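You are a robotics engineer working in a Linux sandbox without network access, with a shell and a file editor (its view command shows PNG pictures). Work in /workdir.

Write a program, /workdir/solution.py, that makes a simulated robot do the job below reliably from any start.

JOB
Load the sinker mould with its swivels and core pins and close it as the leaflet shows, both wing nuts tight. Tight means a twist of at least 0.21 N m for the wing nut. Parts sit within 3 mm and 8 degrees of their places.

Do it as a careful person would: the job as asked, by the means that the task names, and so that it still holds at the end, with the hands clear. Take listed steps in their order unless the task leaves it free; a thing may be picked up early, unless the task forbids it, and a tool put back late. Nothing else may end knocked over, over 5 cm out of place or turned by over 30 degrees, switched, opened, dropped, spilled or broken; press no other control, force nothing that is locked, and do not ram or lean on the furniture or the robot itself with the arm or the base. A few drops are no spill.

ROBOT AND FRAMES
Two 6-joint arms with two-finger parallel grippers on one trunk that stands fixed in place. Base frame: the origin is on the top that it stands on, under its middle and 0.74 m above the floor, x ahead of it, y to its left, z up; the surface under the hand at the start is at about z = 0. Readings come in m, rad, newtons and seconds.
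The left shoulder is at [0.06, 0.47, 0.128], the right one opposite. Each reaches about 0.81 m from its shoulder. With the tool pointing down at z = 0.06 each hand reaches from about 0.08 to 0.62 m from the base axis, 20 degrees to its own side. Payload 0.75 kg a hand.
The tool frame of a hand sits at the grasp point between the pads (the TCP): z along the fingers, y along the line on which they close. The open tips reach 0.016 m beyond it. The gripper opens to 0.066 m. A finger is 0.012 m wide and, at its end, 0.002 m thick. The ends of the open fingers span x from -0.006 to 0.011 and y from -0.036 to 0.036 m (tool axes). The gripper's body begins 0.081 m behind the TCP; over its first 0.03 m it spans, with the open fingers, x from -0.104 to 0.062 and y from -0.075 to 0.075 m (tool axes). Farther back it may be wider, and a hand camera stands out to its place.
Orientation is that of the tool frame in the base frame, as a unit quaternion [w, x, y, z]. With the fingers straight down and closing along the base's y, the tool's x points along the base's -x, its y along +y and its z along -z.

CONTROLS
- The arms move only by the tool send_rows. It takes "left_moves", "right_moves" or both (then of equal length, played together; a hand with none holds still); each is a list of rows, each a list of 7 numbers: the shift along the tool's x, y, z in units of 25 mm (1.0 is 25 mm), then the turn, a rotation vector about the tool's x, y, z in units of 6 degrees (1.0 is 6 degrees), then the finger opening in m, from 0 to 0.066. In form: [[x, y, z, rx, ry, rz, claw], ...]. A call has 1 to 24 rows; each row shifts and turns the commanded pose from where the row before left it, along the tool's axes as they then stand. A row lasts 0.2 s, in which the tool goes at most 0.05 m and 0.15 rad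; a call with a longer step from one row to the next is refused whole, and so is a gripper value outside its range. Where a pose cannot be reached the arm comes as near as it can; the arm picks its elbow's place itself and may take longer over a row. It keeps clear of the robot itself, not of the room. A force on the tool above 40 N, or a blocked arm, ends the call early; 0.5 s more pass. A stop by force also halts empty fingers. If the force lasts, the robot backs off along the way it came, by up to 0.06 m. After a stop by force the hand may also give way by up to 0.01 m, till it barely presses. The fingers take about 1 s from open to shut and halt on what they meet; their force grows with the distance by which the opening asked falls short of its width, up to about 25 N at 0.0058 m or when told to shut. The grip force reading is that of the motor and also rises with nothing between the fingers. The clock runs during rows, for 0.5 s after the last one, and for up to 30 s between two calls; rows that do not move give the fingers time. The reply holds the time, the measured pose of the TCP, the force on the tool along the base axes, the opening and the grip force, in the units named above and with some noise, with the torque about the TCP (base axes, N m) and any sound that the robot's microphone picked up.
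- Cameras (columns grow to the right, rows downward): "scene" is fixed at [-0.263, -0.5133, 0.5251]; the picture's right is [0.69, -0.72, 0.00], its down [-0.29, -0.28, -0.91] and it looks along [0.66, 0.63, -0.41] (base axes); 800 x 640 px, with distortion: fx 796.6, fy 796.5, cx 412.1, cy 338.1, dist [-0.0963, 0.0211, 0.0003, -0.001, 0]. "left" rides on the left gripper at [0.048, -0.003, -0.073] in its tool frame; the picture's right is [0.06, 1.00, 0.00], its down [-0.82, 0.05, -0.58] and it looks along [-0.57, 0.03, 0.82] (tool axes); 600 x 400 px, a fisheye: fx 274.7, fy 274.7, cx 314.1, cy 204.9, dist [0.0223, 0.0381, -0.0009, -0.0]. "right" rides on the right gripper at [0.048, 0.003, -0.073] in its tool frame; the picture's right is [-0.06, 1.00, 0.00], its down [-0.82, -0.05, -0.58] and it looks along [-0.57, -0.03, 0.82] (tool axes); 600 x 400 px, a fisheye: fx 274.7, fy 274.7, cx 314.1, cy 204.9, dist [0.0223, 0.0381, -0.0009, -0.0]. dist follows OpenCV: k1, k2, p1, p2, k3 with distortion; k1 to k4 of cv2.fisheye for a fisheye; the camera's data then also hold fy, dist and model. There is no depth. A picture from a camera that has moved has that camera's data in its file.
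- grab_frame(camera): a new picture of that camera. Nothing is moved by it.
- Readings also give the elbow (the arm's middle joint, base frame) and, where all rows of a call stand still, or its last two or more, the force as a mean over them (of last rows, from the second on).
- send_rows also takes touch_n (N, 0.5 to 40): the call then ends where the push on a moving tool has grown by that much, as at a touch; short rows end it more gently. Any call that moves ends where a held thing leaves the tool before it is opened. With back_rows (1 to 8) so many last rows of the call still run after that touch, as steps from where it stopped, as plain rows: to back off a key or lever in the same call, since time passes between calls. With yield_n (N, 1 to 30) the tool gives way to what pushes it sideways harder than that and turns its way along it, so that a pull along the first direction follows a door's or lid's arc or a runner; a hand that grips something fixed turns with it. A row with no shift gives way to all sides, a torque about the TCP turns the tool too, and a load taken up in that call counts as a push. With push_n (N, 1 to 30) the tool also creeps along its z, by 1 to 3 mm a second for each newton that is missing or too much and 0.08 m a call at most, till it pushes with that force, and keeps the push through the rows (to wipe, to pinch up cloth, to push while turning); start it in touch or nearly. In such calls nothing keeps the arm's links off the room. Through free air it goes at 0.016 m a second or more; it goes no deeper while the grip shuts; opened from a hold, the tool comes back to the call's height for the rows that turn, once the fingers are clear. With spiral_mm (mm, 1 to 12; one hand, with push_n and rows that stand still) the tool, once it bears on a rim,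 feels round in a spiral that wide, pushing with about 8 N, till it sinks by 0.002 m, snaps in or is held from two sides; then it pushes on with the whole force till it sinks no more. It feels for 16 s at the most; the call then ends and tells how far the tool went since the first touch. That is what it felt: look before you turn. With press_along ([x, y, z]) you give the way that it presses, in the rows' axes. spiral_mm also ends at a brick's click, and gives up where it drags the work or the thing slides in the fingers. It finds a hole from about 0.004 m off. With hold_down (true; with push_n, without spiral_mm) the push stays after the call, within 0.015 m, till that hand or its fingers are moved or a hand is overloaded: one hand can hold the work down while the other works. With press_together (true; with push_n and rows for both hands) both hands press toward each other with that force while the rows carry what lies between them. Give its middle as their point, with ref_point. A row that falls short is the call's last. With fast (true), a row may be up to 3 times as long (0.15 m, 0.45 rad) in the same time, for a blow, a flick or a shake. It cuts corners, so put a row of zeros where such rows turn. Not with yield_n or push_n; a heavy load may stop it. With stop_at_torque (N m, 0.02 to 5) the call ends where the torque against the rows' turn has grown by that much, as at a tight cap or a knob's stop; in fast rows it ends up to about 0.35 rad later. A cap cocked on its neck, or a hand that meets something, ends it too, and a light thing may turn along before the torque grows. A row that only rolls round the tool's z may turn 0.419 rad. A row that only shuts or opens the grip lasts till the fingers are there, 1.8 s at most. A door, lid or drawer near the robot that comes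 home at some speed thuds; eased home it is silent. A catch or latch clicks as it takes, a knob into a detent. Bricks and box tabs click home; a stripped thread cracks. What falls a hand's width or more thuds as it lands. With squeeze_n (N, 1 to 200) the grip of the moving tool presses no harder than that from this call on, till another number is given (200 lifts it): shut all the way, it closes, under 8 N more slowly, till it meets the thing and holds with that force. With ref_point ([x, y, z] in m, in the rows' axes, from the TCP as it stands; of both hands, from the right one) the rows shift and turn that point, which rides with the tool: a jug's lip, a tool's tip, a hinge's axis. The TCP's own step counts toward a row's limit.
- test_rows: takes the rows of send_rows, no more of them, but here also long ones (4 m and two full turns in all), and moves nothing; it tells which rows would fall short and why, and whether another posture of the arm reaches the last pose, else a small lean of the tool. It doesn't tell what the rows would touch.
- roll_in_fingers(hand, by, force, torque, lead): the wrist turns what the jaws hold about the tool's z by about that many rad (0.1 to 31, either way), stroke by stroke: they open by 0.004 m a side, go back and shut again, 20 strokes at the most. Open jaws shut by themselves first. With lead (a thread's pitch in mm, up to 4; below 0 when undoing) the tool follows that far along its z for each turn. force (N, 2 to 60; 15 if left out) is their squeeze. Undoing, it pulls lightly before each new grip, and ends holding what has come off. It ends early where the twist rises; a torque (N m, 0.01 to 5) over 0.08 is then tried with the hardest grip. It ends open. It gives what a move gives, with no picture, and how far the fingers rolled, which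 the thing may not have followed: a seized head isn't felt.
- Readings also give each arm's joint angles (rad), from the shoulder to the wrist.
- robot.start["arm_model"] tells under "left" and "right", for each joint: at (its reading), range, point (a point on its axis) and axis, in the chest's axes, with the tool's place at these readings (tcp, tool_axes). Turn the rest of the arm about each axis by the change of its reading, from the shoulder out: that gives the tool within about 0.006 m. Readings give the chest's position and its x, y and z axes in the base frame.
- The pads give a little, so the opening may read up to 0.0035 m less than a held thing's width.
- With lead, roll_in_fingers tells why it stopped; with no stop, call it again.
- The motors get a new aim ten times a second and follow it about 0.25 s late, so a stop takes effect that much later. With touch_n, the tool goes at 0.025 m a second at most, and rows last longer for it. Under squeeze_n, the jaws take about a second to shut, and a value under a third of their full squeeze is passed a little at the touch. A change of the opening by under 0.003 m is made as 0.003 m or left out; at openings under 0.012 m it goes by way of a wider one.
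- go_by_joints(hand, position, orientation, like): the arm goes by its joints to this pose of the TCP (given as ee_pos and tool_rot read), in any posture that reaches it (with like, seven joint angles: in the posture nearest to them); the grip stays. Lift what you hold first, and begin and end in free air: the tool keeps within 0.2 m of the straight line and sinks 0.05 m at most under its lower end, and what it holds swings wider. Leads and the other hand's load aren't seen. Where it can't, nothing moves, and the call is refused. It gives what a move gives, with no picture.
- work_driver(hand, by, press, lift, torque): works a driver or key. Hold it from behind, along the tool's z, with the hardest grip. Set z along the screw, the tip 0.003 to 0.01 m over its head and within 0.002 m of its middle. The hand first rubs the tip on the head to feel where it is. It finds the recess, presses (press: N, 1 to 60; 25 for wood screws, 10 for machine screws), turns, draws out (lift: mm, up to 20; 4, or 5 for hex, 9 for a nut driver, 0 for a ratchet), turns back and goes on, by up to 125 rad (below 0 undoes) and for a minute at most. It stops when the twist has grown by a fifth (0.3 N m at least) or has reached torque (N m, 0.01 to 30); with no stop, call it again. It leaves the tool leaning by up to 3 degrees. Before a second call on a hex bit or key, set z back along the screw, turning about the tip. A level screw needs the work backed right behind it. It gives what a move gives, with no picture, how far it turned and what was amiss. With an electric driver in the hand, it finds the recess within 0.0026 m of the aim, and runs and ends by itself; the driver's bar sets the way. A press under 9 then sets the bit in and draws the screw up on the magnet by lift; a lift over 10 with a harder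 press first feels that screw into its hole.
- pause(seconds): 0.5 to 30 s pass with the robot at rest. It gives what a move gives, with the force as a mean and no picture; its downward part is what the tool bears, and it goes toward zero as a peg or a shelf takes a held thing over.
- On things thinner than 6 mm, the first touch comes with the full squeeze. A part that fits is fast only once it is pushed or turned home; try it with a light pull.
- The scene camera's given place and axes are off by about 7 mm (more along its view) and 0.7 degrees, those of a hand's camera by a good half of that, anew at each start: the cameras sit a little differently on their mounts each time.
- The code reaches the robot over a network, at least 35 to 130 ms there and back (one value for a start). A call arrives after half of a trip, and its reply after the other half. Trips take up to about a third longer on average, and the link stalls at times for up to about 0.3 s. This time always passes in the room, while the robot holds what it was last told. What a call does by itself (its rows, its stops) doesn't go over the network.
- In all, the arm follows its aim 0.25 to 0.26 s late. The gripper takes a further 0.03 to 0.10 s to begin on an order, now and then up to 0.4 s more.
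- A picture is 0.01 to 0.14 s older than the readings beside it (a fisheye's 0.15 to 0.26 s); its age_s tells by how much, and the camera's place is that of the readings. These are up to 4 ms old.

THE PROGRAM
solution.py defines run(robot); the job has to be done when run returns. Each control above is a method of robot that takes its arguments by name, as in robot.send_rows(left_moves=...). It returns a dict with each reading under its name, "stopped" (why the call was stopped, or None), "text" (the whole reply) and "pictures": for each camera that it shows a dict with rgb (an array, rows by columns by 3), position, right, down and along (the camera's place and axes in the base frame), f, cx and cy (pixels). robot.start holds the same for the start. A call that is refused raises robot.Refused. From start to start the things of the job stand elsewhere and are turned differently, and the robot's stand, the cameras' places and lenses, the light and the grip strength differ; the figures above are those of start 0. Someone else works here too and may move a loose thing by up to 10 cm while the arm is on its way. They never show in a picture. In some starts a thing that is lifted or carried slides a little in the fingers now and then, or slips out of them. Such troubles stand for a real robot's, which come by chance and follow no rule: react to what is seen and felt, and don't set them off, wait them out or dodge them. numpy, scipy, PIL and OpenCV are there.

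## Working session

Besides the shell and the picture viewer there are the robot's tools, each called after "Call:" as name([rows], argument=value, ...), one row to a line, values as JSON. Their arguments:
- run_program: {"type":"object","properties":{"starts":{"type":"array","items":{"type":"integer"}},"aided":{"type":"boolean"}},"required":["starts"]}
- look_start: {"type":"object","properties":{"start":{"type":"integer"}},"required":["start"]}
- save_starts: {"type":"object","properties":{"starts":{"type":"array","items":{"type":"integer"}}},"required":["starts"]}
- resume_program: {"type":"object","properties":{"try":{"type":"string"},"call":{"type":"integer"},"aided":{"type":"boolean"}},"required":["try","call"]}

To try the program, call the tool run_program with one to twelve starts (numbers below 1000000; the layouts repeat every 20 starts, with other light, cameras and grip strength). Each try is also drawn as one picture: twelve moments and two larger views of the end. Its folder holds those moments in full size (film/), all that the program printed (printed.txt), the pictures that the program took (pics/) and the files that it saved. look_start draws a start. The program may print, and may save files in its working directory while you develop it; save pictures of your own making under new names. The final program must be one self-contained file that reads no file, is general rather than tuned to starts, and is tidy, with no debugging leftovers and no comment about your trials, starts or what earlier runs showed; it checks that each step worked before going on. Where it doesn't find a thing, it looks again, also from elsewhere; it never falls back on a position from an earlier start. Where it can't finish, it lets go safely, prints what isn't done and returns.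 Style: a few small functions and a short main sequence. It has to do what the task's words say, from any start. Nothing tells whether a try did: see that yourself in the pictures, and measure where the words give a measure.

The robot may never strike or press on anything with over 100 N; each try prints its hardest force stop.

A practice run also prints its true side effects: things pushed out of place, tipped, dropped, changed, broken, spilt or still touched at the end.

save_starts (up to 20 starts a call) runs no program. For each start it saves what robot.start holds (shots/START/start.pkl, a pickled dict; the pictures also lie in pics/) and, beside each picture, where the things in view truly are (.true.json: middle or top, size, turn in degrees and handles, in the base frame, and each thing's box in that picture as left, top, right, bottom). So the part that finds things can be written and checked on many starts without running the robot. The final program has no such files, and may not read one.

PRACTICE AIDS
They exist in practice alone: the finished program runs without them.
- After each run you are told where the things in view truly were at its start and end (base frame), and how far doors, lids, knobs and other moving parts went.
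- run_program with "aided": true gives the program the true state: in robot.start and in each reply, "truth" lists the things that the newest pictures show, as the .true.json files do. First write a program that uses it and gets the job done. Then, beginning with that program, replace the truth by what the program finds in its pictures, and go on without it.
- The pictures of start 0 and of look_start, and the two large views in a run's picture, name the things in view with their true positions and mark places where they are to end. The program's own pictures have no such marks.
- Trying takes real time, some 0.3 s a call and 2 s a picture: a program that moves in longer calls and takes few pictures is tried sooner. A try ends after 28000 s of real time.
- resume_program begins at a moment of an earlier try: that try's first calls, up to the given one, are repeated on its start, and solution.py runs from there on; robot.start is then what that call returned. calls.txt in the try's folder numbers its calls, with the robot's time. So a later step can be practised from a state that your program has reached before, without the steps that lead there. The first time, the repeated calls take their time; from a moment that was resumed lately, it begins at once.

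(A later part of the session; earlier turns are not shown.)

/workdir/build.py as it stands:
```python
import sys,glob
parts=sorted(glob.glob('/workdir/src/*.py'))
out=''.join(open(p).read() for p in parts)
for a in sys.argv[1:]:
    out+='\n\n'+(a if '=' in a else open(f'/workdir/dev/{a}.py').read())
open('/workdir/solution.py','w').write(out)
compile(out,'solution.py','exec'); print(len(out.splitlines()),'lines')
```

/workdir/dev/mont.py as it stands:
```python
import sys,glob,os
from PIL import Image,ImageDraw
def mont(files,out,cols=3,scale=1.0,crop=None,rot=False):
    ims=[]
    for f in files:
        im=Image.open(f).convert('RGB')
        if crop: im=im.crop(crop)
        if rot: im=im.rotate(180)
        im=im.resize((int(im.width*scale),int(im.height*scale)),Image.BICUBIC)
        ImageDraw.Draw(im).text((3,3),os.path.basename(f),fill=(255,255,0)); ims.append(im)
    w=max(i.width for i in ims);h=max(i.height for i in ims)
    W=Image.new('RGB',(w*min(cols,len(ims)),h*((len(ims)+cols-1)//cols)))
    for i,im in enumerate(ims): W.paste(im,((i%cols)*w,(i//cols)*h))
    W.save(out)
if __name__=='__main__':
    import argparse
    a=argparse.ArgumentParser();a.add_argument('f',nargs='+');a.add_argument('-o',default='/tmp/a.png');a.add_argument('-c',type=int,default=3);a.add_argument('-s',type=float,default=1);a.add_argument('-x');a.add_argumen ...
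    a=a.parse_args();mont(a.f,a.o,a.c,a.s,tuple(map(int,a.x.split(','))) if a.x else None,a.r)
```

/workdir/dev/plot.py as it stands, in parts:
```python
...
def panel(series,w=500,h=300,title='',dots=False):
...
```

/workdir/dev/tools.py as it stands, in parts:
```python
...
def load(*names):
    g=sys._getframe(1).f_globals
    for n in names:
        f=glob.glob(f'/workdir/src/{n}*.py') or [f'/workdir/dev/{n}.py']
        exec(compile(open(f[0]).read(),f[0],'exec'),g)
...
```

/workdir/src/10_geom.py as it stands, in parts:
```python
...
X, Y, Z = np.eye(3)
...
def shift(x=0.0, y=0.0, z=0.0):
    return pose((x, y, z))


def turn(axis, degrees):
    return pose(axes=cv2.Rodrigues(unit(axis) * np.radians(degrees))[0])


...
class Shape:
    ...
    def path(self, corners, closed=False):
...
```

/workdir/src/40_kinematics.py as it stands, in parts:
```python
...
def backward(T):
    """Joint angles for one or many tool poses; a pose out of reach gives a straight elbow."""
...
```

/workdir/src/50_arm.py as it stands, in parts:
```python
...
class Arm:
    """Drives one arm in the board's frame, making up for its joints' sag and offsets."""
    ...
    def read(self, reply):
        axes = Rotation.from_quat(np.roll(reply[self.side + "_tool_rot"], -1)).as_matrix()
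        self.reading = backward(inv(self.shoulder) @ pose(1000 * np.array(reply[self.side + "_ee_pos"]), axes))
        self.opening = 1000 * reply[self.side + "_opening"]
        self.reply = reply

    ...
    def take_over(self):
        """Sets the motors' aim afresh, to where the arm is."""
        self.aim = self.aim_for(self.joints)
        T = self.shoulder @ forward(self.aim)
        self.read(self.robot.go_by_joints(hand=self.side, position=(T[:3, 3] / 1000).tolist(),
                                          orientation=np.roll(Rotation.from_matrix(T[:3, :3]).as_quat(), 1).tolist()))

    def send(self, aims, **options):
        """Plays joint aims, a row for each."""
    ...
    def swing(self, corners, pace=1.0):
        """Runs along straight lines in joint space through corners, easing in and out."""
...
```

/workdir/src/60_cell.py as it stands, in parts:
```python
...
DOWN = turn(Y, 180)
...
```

```bash
cd /workdir && ls runs/016_start1 | head -100 | tr '\n' ' '; grep -v "STOPPED" runs/016_start1/log.txt | grep -E "^ *[0-9]+ " | cut -c1-170 | head -90
```

```text
calls.txt film film.png log.txt o0024.jpg o0026.jpg o0040.jpg o0042.jpg o0044.jpg o0046.jpg o0056.jpg o0060.jpg o0064.jpg o0066.jpg o0076.jpg o0078.jpg o0080.jpg o0082.jpg o0086.jpg o0088.jpg o0092.jpg o0096.jpg o0098.jpg o0106.jpg o0108.jpg o0110.jpg o0112.jpg o0134.jpg o0136.jpg o0140.jpg o0143.jpg o0145.jpg o0152.jpg o0154.jpg o0156.jpg o0158.jpg o0172.jpg o0176.jpg o0179.jpg o0181.jpg o0187.jpg o0189.jpg o0191.jpg o0193.jpg o0220.jpg o0224.jpg o0227.jpg o0229.jpg o0242.jpg o0244.jpg o0247.jpg o0249.jpg o0276.jpg o0280.jpg o0285.jpg o0287.jpg o0293.jpg o0295.jpg o0297.jpg o0299.jpg o0326.jpg o0330.jpg o0333.jpg o0335.jpg o0342.jpg o0344.jpg o0346.jpg o0348.jpg o0357.jpg o0361.jpg o0365.jpg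 o0367.jpg o0374.jpg o0376.jpg o0378.jpg o0380.jpg o0407.jpg o0411.jpg o0416.jpg o0418.jpg o0447.jpg o0449.jpg o0451.jpg o0453.jpg o0480.jpg o0482.jpg o0486.jpg o0489.jpg o0491.jpg o0520.jpg o0522.jpg o0524.jpg o0526.jpg o0553.jpg o0555.jpg o0559.jpg pics printed.txt solution.py v0024.pkl    2     grip (14,) -> 14.4 force 0.0
   5     grip (36,) -> 36.3 force 0.1
   8     grip (66.0,) -> 65.9 force 0.0
  10 bearings left 0.7925094932425383 [-352.27 -10.06 0.54 | -0.0 0.0 0.5] [1.05 -3.85 0.37 | 0.1 0.3 0.3]
  12     grip (14,) -> 14.4 force 0.1
  15     grip (36,) -> 35.5 force 0.0
  18     grip (66.0,) -> 65.9 force 0.1
  20 bearings right 0.8188450430798149 [-357.83 -22.09 0.94 | 0.0 0.1 0.8] [3.57 -1.16 -6.43 | -0.4 -0.1 -0.3]
  20 ===== dowel 0.00 left [3.40 0.00 18.60 | 0.0 180.0 0.0] False [-75.  -20.   31.5]
  21     travel to [  45.56 -486.27  208.07] miss [1.92 2.49 0.19] ang 0.68 
  22     travel to [ 85.  290.   82.5] miss [ 0.42 -2.95 -5.1 ] ang 0.66 
  23     grip (17.0,) -> 17.0 force 0.1
  24 look left share 0.84 tip [ 86.85 286.41  77.66] open 17.0 F [ 7.2 -4.7 -1.5]
  24   refit part share 0.13 moved [0.31 -0.36 0.00 | 0.4 -0.5 0.3] at [ 85.31 289.64  34.5 ] z [-0.01 -0.01  1.  ]
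  25     glide to [ 85.24 289.57  56.5 ] miss [ 1.81 -1.24  4.89] ang 0.72 
  26 look left share 0.84 tip [ 87.13 288.26  61.44] open 17.0 F [ 0.6 -1.1  3.8]
  26   refit part share 0.66 moved [0.27 -0.23 -0.02 | 0.0 0.1 -0.1] at [ 85.58 289.4   34.48] z [-0.01 -0.01  1.  ]
  27     glide to [ 85.53 289.34  44.48] miss [ 2.1  -1.39  4.67] ang 0.65 
  37     settle to [ 85.53 289.34  42.48] miss [-0.12 -0.18 -0.  ] ang 0.43 True
  38     grip (0, 200) -> 6.7 force 33.0
  40 look left share 0.82 tip [ 86.3  289.06  42.11] open 6.7 F [-4.4  1.   1.2]
  40   refit part share 0.58 moved [-0.07 0.13 0.21 | 0.4 3.7 0.1] at [ 85.41 289.75  34.29] z [ 0.05 -0.03  1.  ]
  41     glide to [ 86.3  289.06  77.11] miss [-3.64  1.74 -9.42] ang 1.42 
  42 look left share 0.86 tip [ 82.54 290.88  67.02] open 6.7 F [-0.7  0.1 -6.4]
  42   refit part share 0.67 moved [-0.04 -0.01 0.24 | 0.5 1.0 -0.0] at [ 81.34 291.64  59.  ] z [ 0.09 -0.05  0.99]
  43     travel to [-74.82 -20.56  64.62] miss [ 2.09 -1.84  6.77] ang 0.80 
  44 look left share 0.74 tip [-71.33 -22.9   72.86] open 6.7 F [ 1.2 -0.7  4.2]
  44   refit part share 0.77 moved [-0.25 -0.04 0.33 | -0.7 -0.7 0.0] at [-71.19 -22.74  64.43] z [-0.02  0.02  1.  ]
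  44   refit lower share 0.74 moved [-0.28 0.01 0.36 | 0.1 0.1 -0.0] at [-0.32  0.03  0.28] z [ 0. -0.  1.]
  45     glide to [-75.19 -20.31  47.29] miss [ 0.2  -1.61  5.92] ang 1.02 
  46 look left share 0.68 tip [-75.01 -22.33  52.41] open 6.7 F [ 0.4 -0.9  3.1]
  46   refit part share 0.77 moved [-0.20 -0.02 0.31 | 0.1 -0.3 -0.0] at [-74.92 -22.39  43.68] z [-0.01  0.02  1.  ]
  46   refit lower share 0.69 moved [-0.04 0.04 0.31 | 0.1 0.1 -0.0] at [-0.1   0.07  0.19] z [ 0. -0.  1.]
  47     glide to [-75.05 -20.07  42.53] miss [ 0.07 -2.78  7.21] ang 1.16 
  55     settle to [-75.04 -19.96  32.31] miss [0.31 0.3  0.48] ang 0.12 True
  56 look left share 0.67 tip [-74.89 -19.25  40.79] open 6.7 F [-5.2 11.8 -0.2]
  56   refit part share 0.63 moved [-0.11 0.03 0.27 | -0.1 0.2 0.0] at [-74.8 -19.2  31.8] z [ 0.   -0.01  1.  ]
  57     grip (15.0,) -> 14.8 force 0.0
  58     glide to [-74.28 -20.78  71.46] miss [ -1.55   3.91 -12.59] ang 1.72 
  60 look left share 0.72 tip [-75.31 -17.61  59.09] open 14.8 F [ 3.2 -7.6  0.4]
  60   refit part share 0.32 moved [0.40 -0.57 0.01 | -0.3 0.3 -0.0] at [-74.4  -19.77  31.81] z [ 0.01 -0.    1.  ]
  60 ===== dowel 0.23 right [3.40 0.00 18.60 | 0.0 180.0 0.0] True [ 67.  -98.   37.5]
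  61     travel to [ 43.32 462.09 203.2 ] miss [ 3.34 -2.58 -2.12] ang 0.38 
  62     travel to [-74.34 -19.77  79.81] miss [ 1.9  -3.25  2.15] ang 0.24 
  63     grip (17.0,) -> 17.0 force 0.1
  64 look right share 0.81 tip [-66.22 -20.72  82.29] open 17.0 F [-2.5 -7.  -0.6]
  64   refit part share 0.72 moved [0.22 0.02 -0.02 | 0.1 0.8 0.0] at [-74.18 -19.75  31.79] z [ 0.02 -0.    1.  ]
  65     glide to [-74.   -19.77  53.79] miss [3.74 0.67 7.3 ] ang 0.76 
  66 look right share 0.82 tip [-70.29 -19.4   61.8 ] open 17.0 F [0.9 0.4 3.2]
  66   refit part share 0.77 moved [-0.13 0.01 -0.06 | -0.9 -0.5 0.3] at [-74.3  -19.74  31.74] z [0.01 0.01 1.  ]
  67     glide to [-74.19 -19.62  41.74] miss [3.47 1.89 8.26] ang 1.25 
  73     settle to [-74.19 -19.62  39.74] miss [-0.4  -0.61  0.45] ang 0.23 True
  74     grip (0, 200) -> 6.7 force 33.3
  76 look right share 0.82 tip [-74.62 -19.62  39.27] open 6.7 F [-3.1 -7.   0.3]
  76   refit part share 0.38 moved [-0.27 0.27 -0.02 | -0.8 3.2 -0.1] at [-75.01 -19.48  31.17] z [0.05 0.06 1.  ]
  77     glide to [-74.62 -19.62  74.27] miss [ -0.93  -2.73 -11.83] ang 1.47 
  78 look right share 0.84 tip [-75.9  -21.96  61.96] open 6.7 F [-0.7  0.2 -5.5]
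  78   refit part share 0.44 moved [-0.02 -0.05 0.15 | 0.1 2.1 0.0] at [-76.46 -22.29  53.73] z [0.08 0.11 0.99]
  79     travel to [ 66.42 -98.21  84.74] miss [-1.19  3.21 -4.3 ] ang 0.73 
  80 look right share 0.84 tip [ 66.37 -95.78  81.82] open 6.7 F [8.  9.2 1.5]
  80   refit part share 0.56 moved [-0.05 0.03 0.04 | -0.8 0.6 0.1] at [ 66.92 -95.42  73.54] z [ 0.01 -0.01  1.  ]
  80   refit lower share 0.84 moved [-0.08 0.06 -0.39 | 0.1 0.2 -0.1] at [-0.09  0.2  -0.  ] z [ 0. -0.  1.]
  81     glide to [ 66.31 -98.2   66.39] miss [1.79 0.72 5.23] ang 0.65 
  82 look right share 0.81 tip [ 67.98 -97.69  71.16] open 6.7 F [2.  2.2 2.7]
  82   refit part share 0.60 moved [0.04 0.02 0.14 | 0.0 1.3 -0.0] at [ 68.43 -97.34  62.73] z [ 0.02 -0.01  1.  ]
  82   refit lower share 0.82 moved [-0.11 0.04 -0.28 | 0.1 0.1 -0.1] at [ 0.    0.2  -0.05] z [ 0. -0.  1.]
  83     glide to [ 66.29 -98.23  61.64] miss [ 3.38 -0.83  1.17] ang 0.40 
  85     settle to [ 66.89 -97.96  51.72] miss [ 0.57  0.05 -0.22] ang 0.32 True
  86 look right share 0.81 tip [ 67.31 -98.49  59.83] open 6.7 F [5.  5.6 0.9]
  87     feel_in (6, 3) part at [ 66.3  -98.44  44.42] stopped in row 24 (right hand): it sank and bears again, or is held from two sides; the commanded pose is now the m
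  88 look right share 0.79 tip [ 64.96 -98.48  52.45] open 6.7 F [3.9 6.5 2.1]
  88   refit part share 0.68 moved [-0.28 -0.08 -0.23 | -1.0 2.9 0.2] at [ 65.52 -97.94  44.3 ] z [ 0.04 -0.04  1.  ]
  89     grip (15.0,) -> 14.8 force 0.2
  90     glide to [ 65.6  -97.75  82.53] miss [ -2.42  -2.41 -12.52] ang 1.55 
  92 look right share 0.82 tip [ 63.57 -99.76  70.32] open 14.8 F [3.8 4.8 1.3]
  92   refit part share 0.43 moved [0.95 -0.16 -0.01 | 0.9 0.0 -0.4] at [ 66.47 -98.09  44.29] z [ 0.04 -0.06  1.  ]
  92 ===== dowel 0.14 left [4.27 0.00 18.27 | -0.0 -175.0 -0.0] True [67.  98.  37.5]
  93     travel to [  42.33 -484.39  206.19] miss [ 3.53  2.33 -2.46] ang 0.27 
  94     travel to [ 84.96 330.01  82.5 ] miss [-0.67 -0.1   0.88] ang 0.33 
  95     grip (17.0,) -> 17.8 force 0.0
  96 look left share 0.84 tip [ 84.65 329.67  83.6 ] open 17.8 F [-6.8  3.1 -0.2]
  96   refit part share 0.32 moved [-0.18 0.21 -0.00 | -1.3 -0.3 -0.8] at [ 84.82 330.21  34.5 ] z [-0.01  0.02  1.  ]
  97     glide to [ 84.74 330.4   56.5 ] miss [ 1.82 -4.15  3.14] ang 0.46 
  98 look left share 0.82 tip [ 86.   326.19  59.97] open 17.8 F [ 1.5 -1.8  3. ]
  98   refit part share 0.30 moved [-0.21 -0.08 -0.02 | -0.6 -0.6 -0.7] at [ 84.61 330.12  34.48] z [-0.02  0.03  1.  ]
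  99     glide to [ 84.44 330.4   44.47] miss [ 1.46 -5.1   3.17] ang 0.42 
 103     settle to [ 84.44 330.4   42.47] miss [0.43 0.26 0.41] ang 0.25 True
 104     grip (0, 200) -> 6.7 force 32.8
 106 look left share 0.79 tip [ 84.8  331.04  41.99] open 6.7 F [0.  0.2 4.8]
 106   refit part share 0.49 moved [-0.04 0.04 -0.07 | -0.0 0.3 0.0] at [ 84.7  330.9   34.14] z [-0.01  0.03  1.  ]
```

View /workdir/start0/pics/000_scene.png

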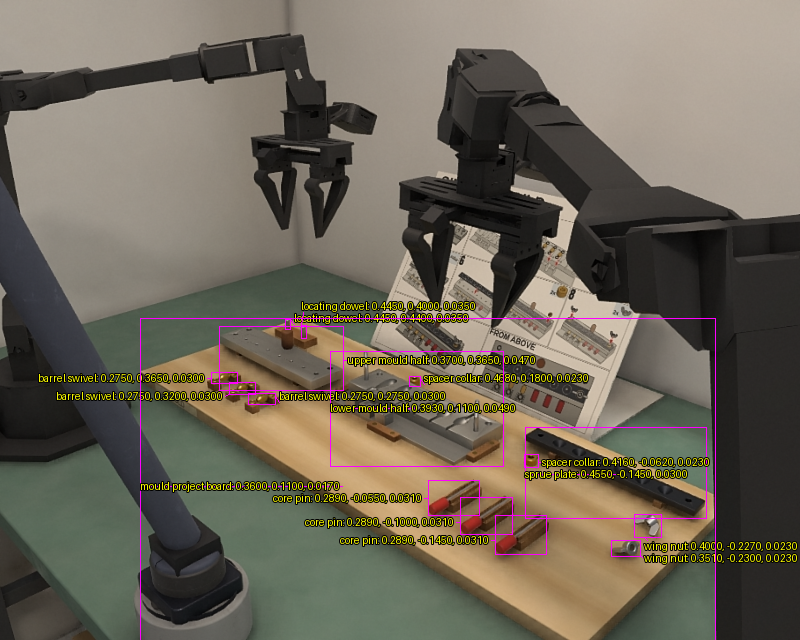

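```bash
cd /workdir/runs/016_start1 && python3 ../../dev/mont.py o0086.jpg o0088.jpg o0092.jpg o0191.jpg o0220.jpg o0224.jpg o0407.jpg o0553.jpg o0555.jpg -x 350,150,950,600 -c 3 -s 0.9
```

```text
(no output)
```

View /tmp/a.png

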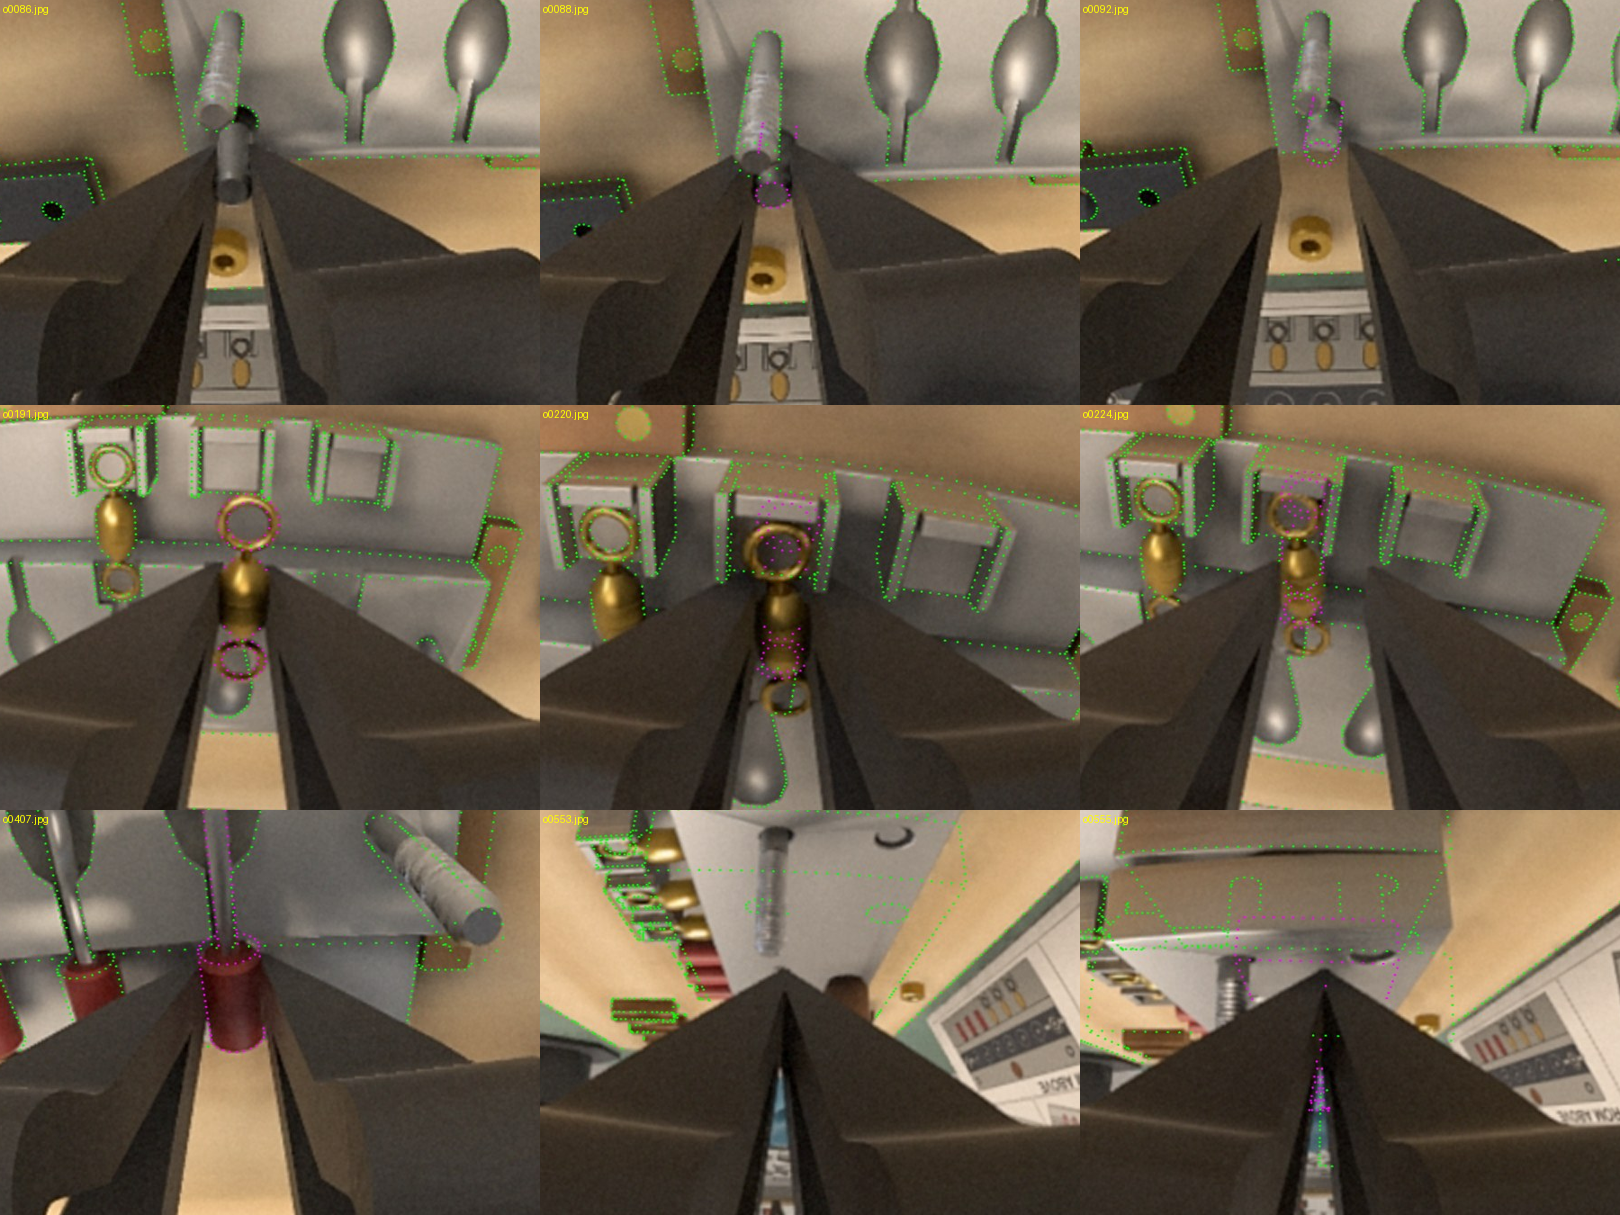

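```bash
cd /workdir && cat dev/x4.py dev/x5.py; ls runs/014_start1 runs/015_start1; head -50 runs/015_start1/log.txt | cut -c1-150; tail -5 runs/016_start1/calls.txt | cut -c1-200
```

```text
import pickle
def run(robot):
    log=[]
    a=Arm(robot,'left'); a.take_over()
    def rec(*tag): log.append((tag,a.reading,a.aim,a.reply['left_joint angles'],a.reply['clock'],a.reply['left_ft_force'],1000*np.array(a.reply['left_ee_pos'])))
    T=turn(Z,-50)@shift(530,0,-10)@turn(Y,-15)@DOWN
    a.swing([backward(T)]); a.read(robot.pause(seconds=25))
    for j,s in ((4,2),(3,2),(1,3),(0,1.5),(2,3)):
        for d in [1]*8+[-1]*16+[1]*16+[-1]*8:
            a.send([a.aim+s/1000*np.eye(6)[j]*d]); rec(j)
        a.read(robot.pause(seconds=15))
    pickle.dump(log,open('log.pkl','wb'))
import pickle
def run(robot):
    log=[]
    a=Arm(robot,'left'); a.take_over()
    def rec(*tag): log.append((tag,a.reading,a.aim,a.reply['left_joint angles'],a.reply['clock'],a.reply['left_ft_force'],1000*np.array(a.reply['left_ee_pos'])))
    def go(q):
        a.aim=q; T=a.shoulder@forward(q)
        a.read(robot.go_by_joints(hand='left', position=(T[:3, 3] / 1000).tolist(),orientation=np.roll(Rotation.from_matrix(T[:3, :3]).as_quat(), 1).tolist()))
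    T=turn(Z,-50)@shift(530,0,-10)@turn(Y,-15)@DOWN
    a.swing([backward(T)]); a.read(robot.pause(seconds=25))
    for j,s in ((4,2),(3,2),(1,3),(0,1.5),(2,3)):
        for d in [1]*8+[-1]*16+[1]*16+[-1]*8:
            go(a.aim+s/1000*np.eye(6)[j]*d); rec(j)
        a.read(robot.pause(seconds=15))
    pickle.dump(log,open('log.pkl','wb'))
runs/014_start1:
calls.txt
film
film.png
log.pkl
pics
printed.txt
solution.py

runs/015_start1:
calls.txt
film
film.png
log.pkl
pics
printed.txt
solution.py
555 659.6 s grab_frame
556 661.4 s send_rows
557 663.9 s send_rows
558 664.8 s go_by_joints
559 664.8 s grab_framehead: cannot open 'runs/015_start1/log.txt' for reading: No such file or directory
```

```bash
cd /workdir && cat > /tmp/a.py <<'E'
import pickle,numpy as np
np.set_printoptions(precision=1,suppress=True,linewidth=200)
for r in ('014','015'):
    L=pickle.load(open(f'runs/{r}_start1/log.pkl','rb'))
    a0=L[0][2]; q0=L[0][1]
    print(r, L[0][3])
    for l in L[:26]:
        print(l[0],'%.1f'%l[4],'aim',1000*(l[2]-a0),'read',1000*(l[1]-q0),'J',1000*(np.array(l[3])-L[0][3]))
E
python3 /tmp/a.py
```

```text
014 [0.876, 0.447, 0.0, 1.328, -0.002, 1.103, 0.003]
(4,) 30.5 aim [0. 0. 0. 0. 0. 0.] read [0. 0. 0. 0. 0. 0.] J [0. 0. 0. 0. 0. 0. 0.]
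(4,) 31.3 aim [0. 0. 0. 0. 2. 0.] read [ 0.3 -2.6  4.1  0.   2.9  0.2] J [0. 0. 0. 0. 0. 5. 0.]
(4,) 32.1 aim [0. 0. 0. 0. 4. 0.] read [ 0.3 -2.1  3.   0.   3.5  0.3] J [ 0.  0.  0. -2.  0.  5.  0.]
(4,) 32.9 aim [0. 0. 0. 0. 6. 0.] read [ 0.1 -1.1  1.3  0.2  8.7  0.1] J [ 0.  0.  0. -2.  0.  9.  0.]
(4,) 33.7 aim [0. 0. 0. 0. 8. 0.] read [ 0.4 -1.   0.7 -0.8 10.9  0.7] J [ 0.  0.  0. -2.  2. 11.  0.]
(4,) 34.5 aim [ 0.  0.  0.  0. 10.  0.] read [ 0.2 -1.9  2.5  0.2  8.2  0.2] J [ 0.  0.  0. -2.  2. 11.  0.]
(4,) 35.3 aim [ 0.  0.  0.  0. 12.  0.] read [ 0.3 -0.6  0.5 -0.8 10.8  0.6] J [ 0.  0.  0. -2.  2. 12.  0.]
(4,) 36.1 aim [ 0.  0.  0.  0. 14.  0.] read [ 0.3 -0.6  0.5 -0.8 10.8  0.6] J [ 0.  0.  0. -2.  2. 12.  0.]
(4,) 36.9 aim [ 0.  0.  0.  0. 12.  0.] read [-0.1 -0.5  0.1  0.5 13.9 -1.1] J [-2.  0.  0. -2.  2. 16.  0.]
(4,) 37.6 aim [ 0.  0.  0.  0. 10.  0.] read [-0.1 -0.5 -0.1  0.5 14.2 -1.1] J [-2.  0.  0. -2.  2. 16.  0.]
(4,) 38.4 aim [0. 0. 0. 0. 8. 0.] read [ 0.5  0.9 -2.8 -0.9 17.3  1.8] J [-2.  0.  0. -2.  2. 16.  0.]
(4,) 39.2 aim [0. 0. 0. 0. 6. 0.] read [ 0.6  0.9 -2.9 -1.9 10.   1.2] J [-2.  0.  0. -3.  2.  9.  0.]
(4,) 40.0 aim [0. 0. 0. 0. 4. 0.] read [ 1.  -0.8  0.3 -3.1  5.8  2. ] J [-2.  0.  0. -3.  4.  7.  0.]
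(4,) 40.7 aim [0. 0. 0. 0. 2. 0.] read [ 1.  -0.8  0.3 -3.1  5.8  2. ] J [-2.  0.  0. -3.  4.  7.  0.]
(4,) 41.5 aim [0. 0. 0. 0. 0. 0.] read [ 0.7 -0.4 -0.8 -2.   9.2  1.3] J [-2.  0.  0. -3.  4. 11.  0.]
(4,) 42.3 aim [ 0.  0.  0.  0. -2.  0.] read [ 0.9 -0.9 -0.7 -1.9  9.8  0.7] J [-2.  0.  0. -3.  4. 12.  0.]
(4,) 43.1 aim [ 0.  0.  0.  0. -4.  0.] read [ 1.2 -0.5 -2.3 -4.2  5.6  2.6] J [-2.  0.  0. -3.  4.  5.  0.]
(4,) 43.9 aim [ 0.  0.  0.  0. -6.  0.] read [ 1.4 -0.3 -2.7 -4.3  5.8  2.8] J [-2.  0.  0. -5.  4.  5.  0.]
(4,) 44.6 aim [ 0.  0.  0.  0. -8.  0.] read [ 1.4  0.1 -3.7 -4.3  6.4  2.8] J [-2.  0.  0. -5.  4.  5.  0.]
(4,) 45.4 aim [  0.   0.   0.   0. -10.   0.] read [ 0.7 -0.6 -2.4 -2.1 -2.3 -0.4] J [-2.  0.  0. -5.  5.  0.  0.]
(4,) 46.2 aim [  0.   0.   0.   0. -12.   0.] read [ 2.1 -0.5 -3.  -2.9 -2.   3.9] J [-2.  0.  0. -5.  2.  0.  0.]
(4,) 47.0 aim [  0.   0.   0.   0. -14.   0.] read [  1.6  -0.7  -2.8  -2.1 -12.7   3.2] J [ -2.   0.   0.  -5.   2. -10.   0.]
(4,) 47.8 aim [  0.   0.   0.   0. -16.   0.] read [  1.4  -0.5  -3.   -1.7 -12.8   1. ] J [ -2.   0.   0.  -5.   4. -10.   0.]
(4,) 48.5 aim [  0.   0.   0.   0. -18.   0.] read [  1.4  -0.5  -3.3  -1.7 -12.5   1. ] J [ -2.   0.   0.  -5.   4. -10.   0.]
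(4,) 49.3 aim [  0.   0.   0.   0. -16.   0.] read [  1.4  -0.   -4.1  -1.7 -12.2   1. ] J [ -2.   0.   0.  -7.   4. -10.   0.]
(4,) 50.1 aim [  0.   0.   0.   0. -14.   0.] read [  1.2  -0.5  -3.3  -0.7 -14.3   0.5] J [ -2.   0.   0.  -7.   4. -12.   0.]
015 [0.876, 0.447, 0.0, 1.328, -0.002, 1.107, 0.003]
(4,) 30.5 aim [0. 0. 0. 0. 0. 0.] read [0. 0. 0. 0. 0. 0.] J [0. 0. 0. 0. 0. 0. 0.]
(4,) 31.3 aim [0. 0. 0. 0. 2. 0.] read [ 0.1 -0.3  0.4 -0.  -0.2  0.1] J [0. 0. 0. 0. 0. 1. 0.]
(4,) 32.1 aim [0. 0. 0. 0. 4. 0.] read [ 0.  -0.1 -0.2 -0.   0.3  0. ] J [ 0.  0.  0. -2.  0.  1.  0.]
(4,) 32.9 aim [0. 0. 0. 0. 6. 0.] read [ 0.2 -0.2  0.6  0.1  4.   0.2] J [ 0.  0.  0. -2.  2.  5.  0.]
(4,) 33.7 aim [0. 0. 0. 0. 8. 0.] read [ 0.2 -0.3  0.4  0.1  4.3  0.2] J [ 0.  0.  0. -2.  2.  5.  0.]
(4,) 34.5 aim [ 0.  0.  0.  0. 10.  0.] read [-0.6 -1.   1.1  1.3  7.  -1. ] J [ 0.  0.  0. -2.  2. 10.  0.]
(4,) 35.3 aim [ 0.  0.  0.  0. 12.  0.] read [-0.4 -0.9  0.5  1.3  7.4 -0.9] J [-2.  0.  0. -2.  2. 10.  0.]
(4,) 36.1 aim [ 0.  0.  0.  0. 14.  0.] read [-0.4 -1.   0.3  1.3  7.7 -0.9] J [-2.  0.  0. -2.  2. 10.  0.]
(4,) 36.9 aim [ 0.  0.  0.  0. 12.  0.] read [-0.4 -1.   0.3  1.3  7.7 -0.9] J [-2.  0.  0. -2.  2. 10.  0.]
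(4,) 37.6 aim [ 0.  0.  0.  0. 10.  0.] read [-0.4 -1.   0.3  1.3  7.7 -0.9] J [-2.  0.  0. -2.  2. 10.  0.]
(4,) 38.4 aim [0. 0. 0. 0. 8. 0.] read [-0.2 -0.1 -1.3  0.4 10.6 -1.1] J [-2.  0.  0. -2.  2. 12.  0.]
(4,) 39.2 aim [0. 0. 0. 0. 6. 0.] read [-0.3 -1.3  0.5  1.3  7.8 -0.7] J [-2.  0.  0. -2.  2. 12.  0.]
(4,) 40.0 aim [0. 0. 0. 0. 4. 0.] read [ 0.6  0.3 -2.2 -1.1  3.7  1. ] J [-2.  0.  0. -3.  2.  5.  0.]
(4,) 40.7 aim [0. 0. 0. 0. 2. 0.] read [ 0.5  0.6 -2.6 -1.1  3.8  0.8] J [-2.  0.  0. -3.  2.  5.  0.]
(4,) 41.5 aim [0. 0. 0. 0. 0. 0.] read [ 0.5  0.6 -2.6 -1.1  3.8  0.8] J [-2.  0.  0. -3.  2.  3.  0.]
(4,) 42.3 aim [ 0.  0.  0.  0. -2.  0.] read [ 0.6  0.8 -3.2 -1.1  4.3  1. ] J [-2.  0.  0. -3.  2.  5.  0.]
(4,) 43.1 aim [ 0.  0.  0.  0. -4.  0.] read [ 0.9  0.2 -2.5 -2.4 -3.   1.7] J [-2.  0.  0. -3.  4. -2.  0.]
(4,) 43.9 aim [ 0.  0.  0.  0. -6.  0.] read [ 0.6  0.4 -2.8 -2.  -3.  -0.5] J [-2.  0.  0. -3.  4. -4.  0.]
(4,) 44.6 aim [ 0.  0.  0.  0. -8.  0.] read [ 0.8  0.6 -3.4 -2.1 -2.6 -0.3] J [-2.  0.  0. -3.  4. -4.  0.]
(4,) 45.4 aim [  0.   0.   0.   0. -10.   0.] read [ 1.   0.7 -4.  -2.1 -2.2 -0.2] J [-2.  0.  0. -3.  4. -4.  0.]
(4,) 46.2 aim [  0.   0.   0.   0. -12.   0.] read [  1.1   0.2  -2.4  -2.5 -12.2   1. ] J [ -2.   0.   0.  -3.   4. -11.   0.]
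(4,) 47.0 aim [  0.   0.   0.   0. -14.   0.] read [  1.    0.4  -2.9  -2.5 -12.1   0.8] J [ -2.   0.   0.  -3.   4. -11.   0.]
(4,) 47.8 aim [  0.   0.   0.   0. -16.   0.] read [  1.3  -0.   -1.9   0.1 -13.4   2.1] J [ -2.   0.   0.  -5.   0. -11.   0.]
(4,) 48.5 aim [  0.   0.   0.   0. -18.   0.] read [  1.2   0.   -3.    0.1 -12.3   2. ] J [ -2.   0.   0.  -5.   0. -11.   0.]
(4,) 49.3 aim [  0.   0.   0.   0. -16.   0.] read [  1.    0.2  -3.7   0.2 -11.8   1.8] J [ -2.   0.   0.  -5.   0. -11.   0.]
(4,) 50.1 aim [  0.   0.   0.   0. -14.   0.] read [  1.7   1.   -5.6  -1.1 -13.4   2.9] J [ -2.   0.   0.  -5.   0. -14.   0.]
```

```bash
cd /workdir && cat dev/x2.py dev/x3.py; cat dev/plot.py | head -12
```

```text
import pickle
def run(robot):
    log=[]
    a=Arm(robot,'left'); a.take_over()
    def rec(*tag): log.append((tag,a.reading,a.aim,a.reply['left_joint angles'],a.reply['clock'],a.reply['left_ft_force'],1000*np.array(a.reply['left_ee_pos'])))
    for r in RS:
        T=turn(Z,-50)@shift(r,0,-10)@turn(Y,-10)@DOWN
        a.swing([backward(T)]); a.trim[:]=0
        def line(z0,z1,n): return backward(np.array([shift(z=z0+(z1-z0)*k/n)@T for k in range(1,n+1)]))
        a.send([backward(T)])
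        for n in (2,8):
            for i in range(10):
                a.send(line(0,25,3)); a.send(line(25,0,n)); rec(r,'plain',n)
        for k in range(3):
            a.send(line(0,30,3)); a.send(line(30,12,3))
            for i in range(12): a.send(line(12-i,11-i,1)); rec(r,'step',11-i)
        for i in range(10):
            a.glide(a.shoulder@shift(z=6)@T,2,False); a.glide(a.shoulder@T,2,False); rec(r,'glide',0)
        for i in range(12):
            a.send([a.aim+0.002*np.eye(6)[4]*(-1)**i]); rec(r,'nudge',(-1)**i)
    pickle.dump(log,open('log.pkl','wb'))
import pickle
def run(robot):
    log=[]
    a=Arm(robot,'left'); a.take_over()
    def rec(*tag): log.append((tag,a.reading,a.aim,a.reply['left_joint angles'],a.reply['clock'],a.reply['left_ft_force'],1000*np.array(a.reply['left_ee_pos'])))
    def go(T):
        a.aim=backward(T); T=a.shoulder@T
        a.read(robot.go_by_joints(hand='left', position=(T[:3, 3] / 1000).tolist(),orientation=np.roll(Rotation.from_matrix(T[:3, :3]).as_quat(), 1).tolist()))
    def rest(tag):
        a.read(robot.pause(seconds=30)); rec(r,'rest',tag)
    for r in RS:
        T=turn(Z,-50)@shift(r,0,-10)@turn(Y,-10)@DOWN
        def line(z0,z1,n): return backward(np.array([shift(z=z0+(z1-z0)*k/n)@T for k in range(1,n+1)]))
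        go(T); rest('first')
        for dz in (25,5):
            for i in range(8):
                go(shift(z=dz)@T); go(T); rec(r,'go',dz)
            rest('go')
        for k in range(4):
            for i in range(4):
                a.send(np.vstack([line(0,25,3),line(25,0,3)])); rec(r,'rows',k)
            rest('rows')
        open('text.txt','w').write(a.reply['text'])
        go(T); rest('reset')
        for i in range(14): go(shift(z=-i)@T); rec(r,'gostep',-i)
    pickle.dump(log,open('log.pkl','wb'))
import numpy as np,cv2
COL=[(0,0,0),(0,0,255),(255,0,0),(0,160,0),(200,0,200),(0,150,200)]
def panel(series,w=500,h=300,title='',dots=False):
    im=np.full((h,w,3),255,np.uint8)
    S=[(np.arange(len(s)),np.array(s,float)) if not isinstance(s,tuple) else (np.array(s[0],float),np.array(s[1],float)) for s in series]
    x0=min(s[0].min() for s in S);x1=max(s[0].max() for s in S);y0=min(s[1].min() for s in S);y1=max(s[1].max() for s in S)+1e-9
    X=lambda x:(45+(x-x0)/(x1-x0+1e-12)*(w-55)); Y=lambda y:(h-18-(y-y0)/(y1-y0)*(h-36))
    for t in np.linspace(y0,y1,7): cv2.line(im,(45,int(Y(t))),(w,int(Y(t))),(220,)*3); cv2.putText(im,'%.3g'%t,(0,int(Y(t))+4),0,.38,(0,0,0))
    for t in np.linspace(x0,x1,6): cv2.putText(im,'%.3g'%t,(int(X(t))-20,h-3),0,.38,(0,0,0))
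    for (x,y),c in zip(S,COL*5):
        P=np.c_[X(x),Y(y)].astype(np.int32)
        if not dots: cv2.polylines(im,[P],False,c,1,cv2.LINE_AA)
```

```bash
cd /workdir && cat runs/013_start1/text.txt; echo; cat > /tmp/a.py <<'E'
import pickle,numpy as np,sys
sys.path.insert(0,'dev')
from plot import *
L=pickle.load(open('runs/012_start1/log.pkl','rb'))
P=[]
S=[l for l in L if l[0][1]=='step']
for r in sorted(set(l[0][0] for l in S)):
    s=[l for l in S if l[0][0]==r]
    A=np.array([l[2] for l in s]); J=np.array([l[3] for l in s]); 
    q=np.c_[J[:,1],-J[:,3],J[:,5]]
    for k,j in enumerate((1,2,4)):
        P.append(panel([1000*(A[:,j]-A[0,j]),1000*(q[:,k]-q[0,k])],title=f'r{r} joint{j}'))
cv2.imwrite('/tmp/a.png',np.vstack([np.hstack(P[i:i+3]) for i in range(0,len(P),3)]))
E
python3 /tmp/a.py
```

```text
clock: 584.9
left_ee_pos: [0.4298, 0.0279, 0.1019]
left_tool_rot: [0.063, 0.422, 0.904, -0.03]
left_ft_force: [3.6, -3.3, 0.9]
left_mean force: [4.49, -5.13, 0.89]
left_wrist_torque: [0.1, 0.07, 0.01]
left_opening: 0.0659
left_grasp_force: 0.1
left_joint angles: [0.873, 0.752, 0.0, 0.841, 0.002, 1.41, 0.0]
left_elbow: [0.2199, 0.2801, 0.3059]
right_ee_pos: [0.3593, -0.2117, 0.2311]
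right_tool_rot: [-0.006, 0.001, 1.0, -0.006]
right_ft_force: [0.8, -0.2, 0.4]
right_mean force: [0.0, 0.0, 0.04]
right_wrist_torque: [0.02, 0.02, -0.01]
right_opening: 0.0659
right_grasp_force: 0.0
right_joint angles: [0.712, 0.134, 0.0, 1.391, -0.002, 1.634, 0.712]
right_elbow: [0.1351, -0.4048, 0.4171]
chest position: [-0.0002, 0.0, 0.1281]
chest axes: [[1.0, 0.0, 0.0], [0.0, 1.0, 0.0], [0.0, 0.0, 1.0]]
```

View /tmp/a.png

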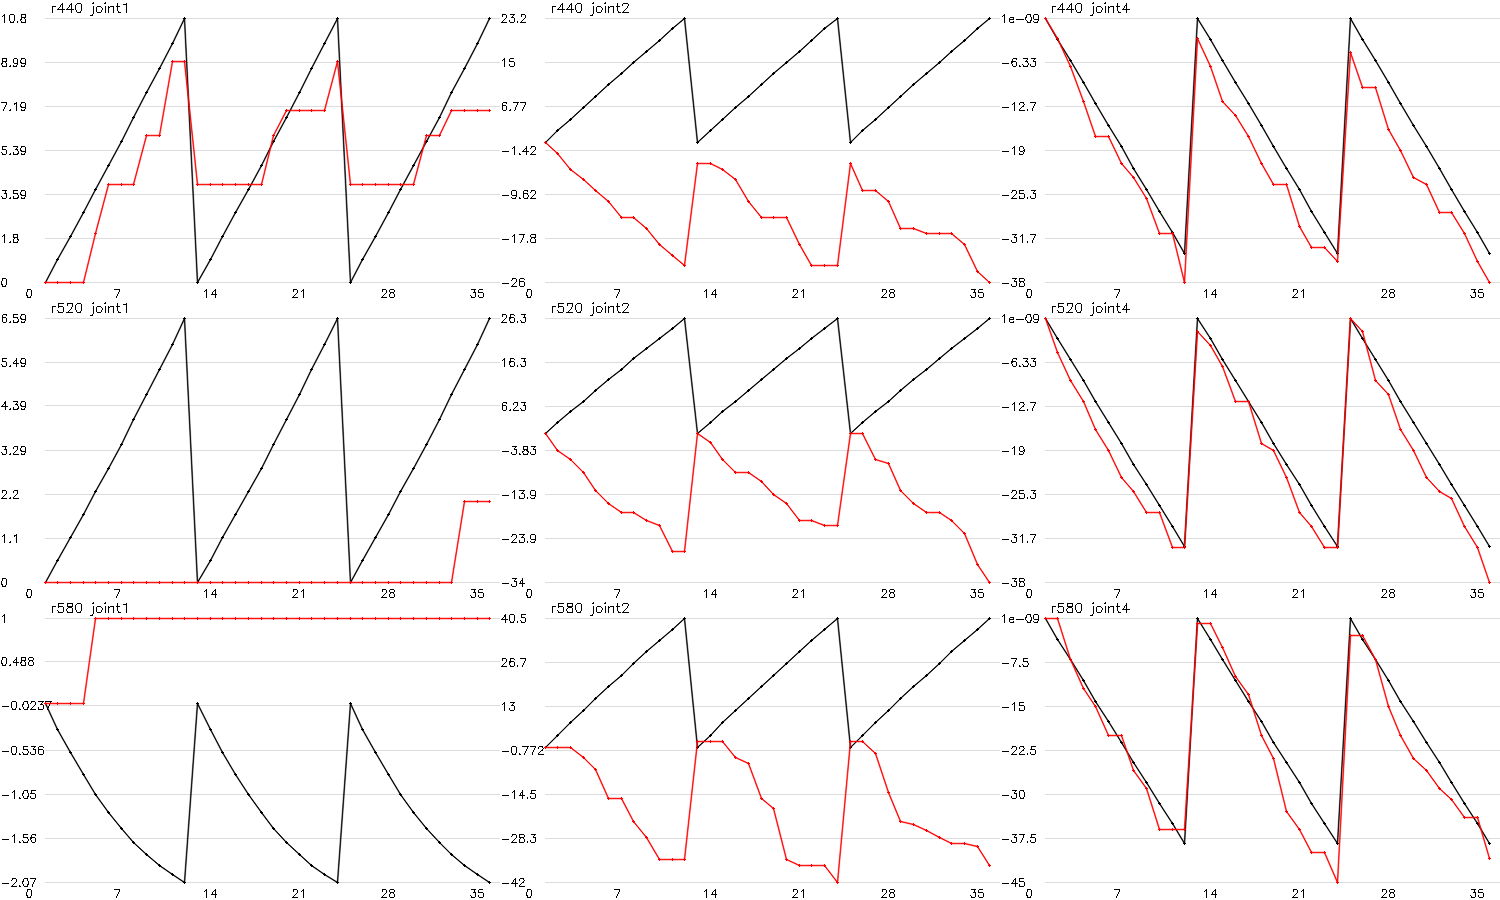

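```bash
cd /workdir && cat > dev/x6.py <<'E'
import pickle
def run(robot):
    log=[]
    a=Arm(robot,'left'); a.take_over()
    def rec(*tag): log.append((tag,a.reading,a.aim,a.reply['left_joint angles'],a.reply['clock'],a.reply.get('left_mean force',a.reply['left_ft_force']),1000*np.array(a.reply['left_ee_pos'])))
    T=turn(Z,-50)@shift(500,0,-10)@turn(Y,-10)@DOWN
    a.swing([backward(T)]); a.read(robot.pause(seconds=30))
    E=np.eye(6)
    for d in [1]*8+[-1]*16+[1]*8:
        q=a.aim+0.0005*E[0]*d; a.send([q]*4); rec('waist')
    for d in [1]*8+[-1]*16+[1]*8:
        q=a.aim+0.0015*E[4]*d; a.send([q]*4); rec('plain')
    for n,d in enumerate([1]*8+[-1]*16+[1]*8):
        q=a.aim+0.0015*E[4]*d; a.send([q+0.007*E[1]*(-1)**n,q,q,q,q]); rec('kick')
    for n,d in enumerate([1]*8+[-1]*16+[1]*8):
        q=a.aim+0.0015*E[4]*d; a.send([q+0.02*E[5]*(-1)**n,q,q,q,q]); rec('roll')
    for n in range(16):
        a.send([a.aim]*4); rec('still')
    for n in range(32):
        q=a.aim; a.send([q+0.007*E[1],q,q,q,q]); rec('same')
    pickle.dump(log,open('log.pkl','wb'))
E
python3 build.py x6
```

```text
1126 lines
```

Call:
run_program(starts=[1])

```text
start 1: the program ran to its end; ended at 296 s after 179 calls; force stops 0; side effects: none; picture: runs/017_start1/film.png
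truly, at the start (base frame, m): locating dowel middle [0.445, 0.34, 0.035], turned -90.0 degrees; locating dowel middle [0.445, 0.3, 0.035], turned -90.0 degrees; barrel swivel middle [0.275, 0.265, 0.03], turned -90.0 degrees; barrel swivel middle [0.275, 0.22, 0.03], turned -90.0 degrees; barrel swivel middle [0.275, 0.175, 0.03], turned -90.0 degrees; core pin middle [0.289, -0.155, 0.031], turned -90.0 degrees; core pin middle [0.289, -0.2, 0.031], turned -90.0 degrees; core pin middle [0.289, -0.245, 0.031], turned -90.0 degrees; upper mould half middle [0.37, 0.265, 0.047], turned -90.0 degrees; sprue plate middle [0.455, -0.245, 0.03], turned -90.0 degrees; spacer collar middle [0.391, -0.178, 0.023], turned -46.0 degrees; spacer collar middle [0.486, -0.098, 0.023], turned 16.0 degrees; wing nut middle [0.409, -0.347, 0.023], turned 171.0 degrees; wing nut middle [0.326, -0.355, 0.023], turned -125.0 degrees; lower mould half middle [0.393, 0.01, 0.049], turned -90.0 degrees; mould project board middle [0.36, 0.01, 0.017], turned -90.0 degrees
truly, at the end (base frame, m): locating dowel middle [0.445, 0.34, 0.035], turned -90.0 degrees; locating dowel middle [0.445, 0.3, 0.035], turned -90.0 degrees; barrel swivel middle [0.275, 0.265, 0.03], turned -90.0 degrees; barrel swivel middle [0.275, 0.22, 0.03], turned -90.0 degrees; barrel swivel middle [0.275, 0.175, 0.03], turned -90.0 degrees; core pin middle [0.289, -0.155, 0.031], turned -90.0 degrees; core pin middle [0.289, -0.2, 0.031], turned -90.0 degrees; core pin middle [0.289, -0.245, 0.031], turned -90.0 degrees; upper mould half middle [0.37, 0.265, 0.047], turned -90.0 degrees; sprue plate middle [0.455, -0.245, 0.03], turned -90.0 degrees; spacer collar middle [0.391, -0.178, 0.023], turned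 -46.0 degrees; spacer collar middle [0.486, -0.098, 0.023], turned 16.0 degrees; wing nut middle [0.409, -0.347, 0.023], turned 171.0 degrees; wing nut middle [0.326, -0.355, 0.023], turned -125.0 degrees; lower mould half middle [0.393, 0.01, 0.049], turned -90.0 degrees; mould project board middle [0.36, 0.01, 0.017], turned -90.0 degrees
```

```bash
cd /workdir && cat > /tmp/a.py <<'E'
import pickle,numpy as np,sys
sys.path.insert(0,'dev')
from plot import *
L=pickle.load(open('runs/017_start1/log.pkl','rb'))
P=[]
t=np.array([np.sin(np.radians(50)),np.cos(np.radians(50)),0]); r=np.array([t[1],-t[0],0])
for tag in ('waist','plain','kick','roll','still','same'):
    s=[l for l in L if l[0][0]==tag]
    A=np.array([l[2] for l in s]); J=np.array([l[3] for l in s]); F=np.array([l[5] for l in s]); X=np.array([l[6] for l in s]); X-=X[0]
    if tag=='waist': P.append(panel([500*(A[:,0]-A[0,0]),F@t,X@t,X@r],title=tag))
    else: P.append(panel([-200*(A[:,4]-A[0,4]),X@r,F@t,F@r,F[:,2]],title=tag))
cv2.imwrite('/tmp/a.png',np.vstack([np.hstack(P[i:i+3]) for i in range(0,len(P),3)]))
E
python3 /tmp/a.py
```

```text
(no output)
```

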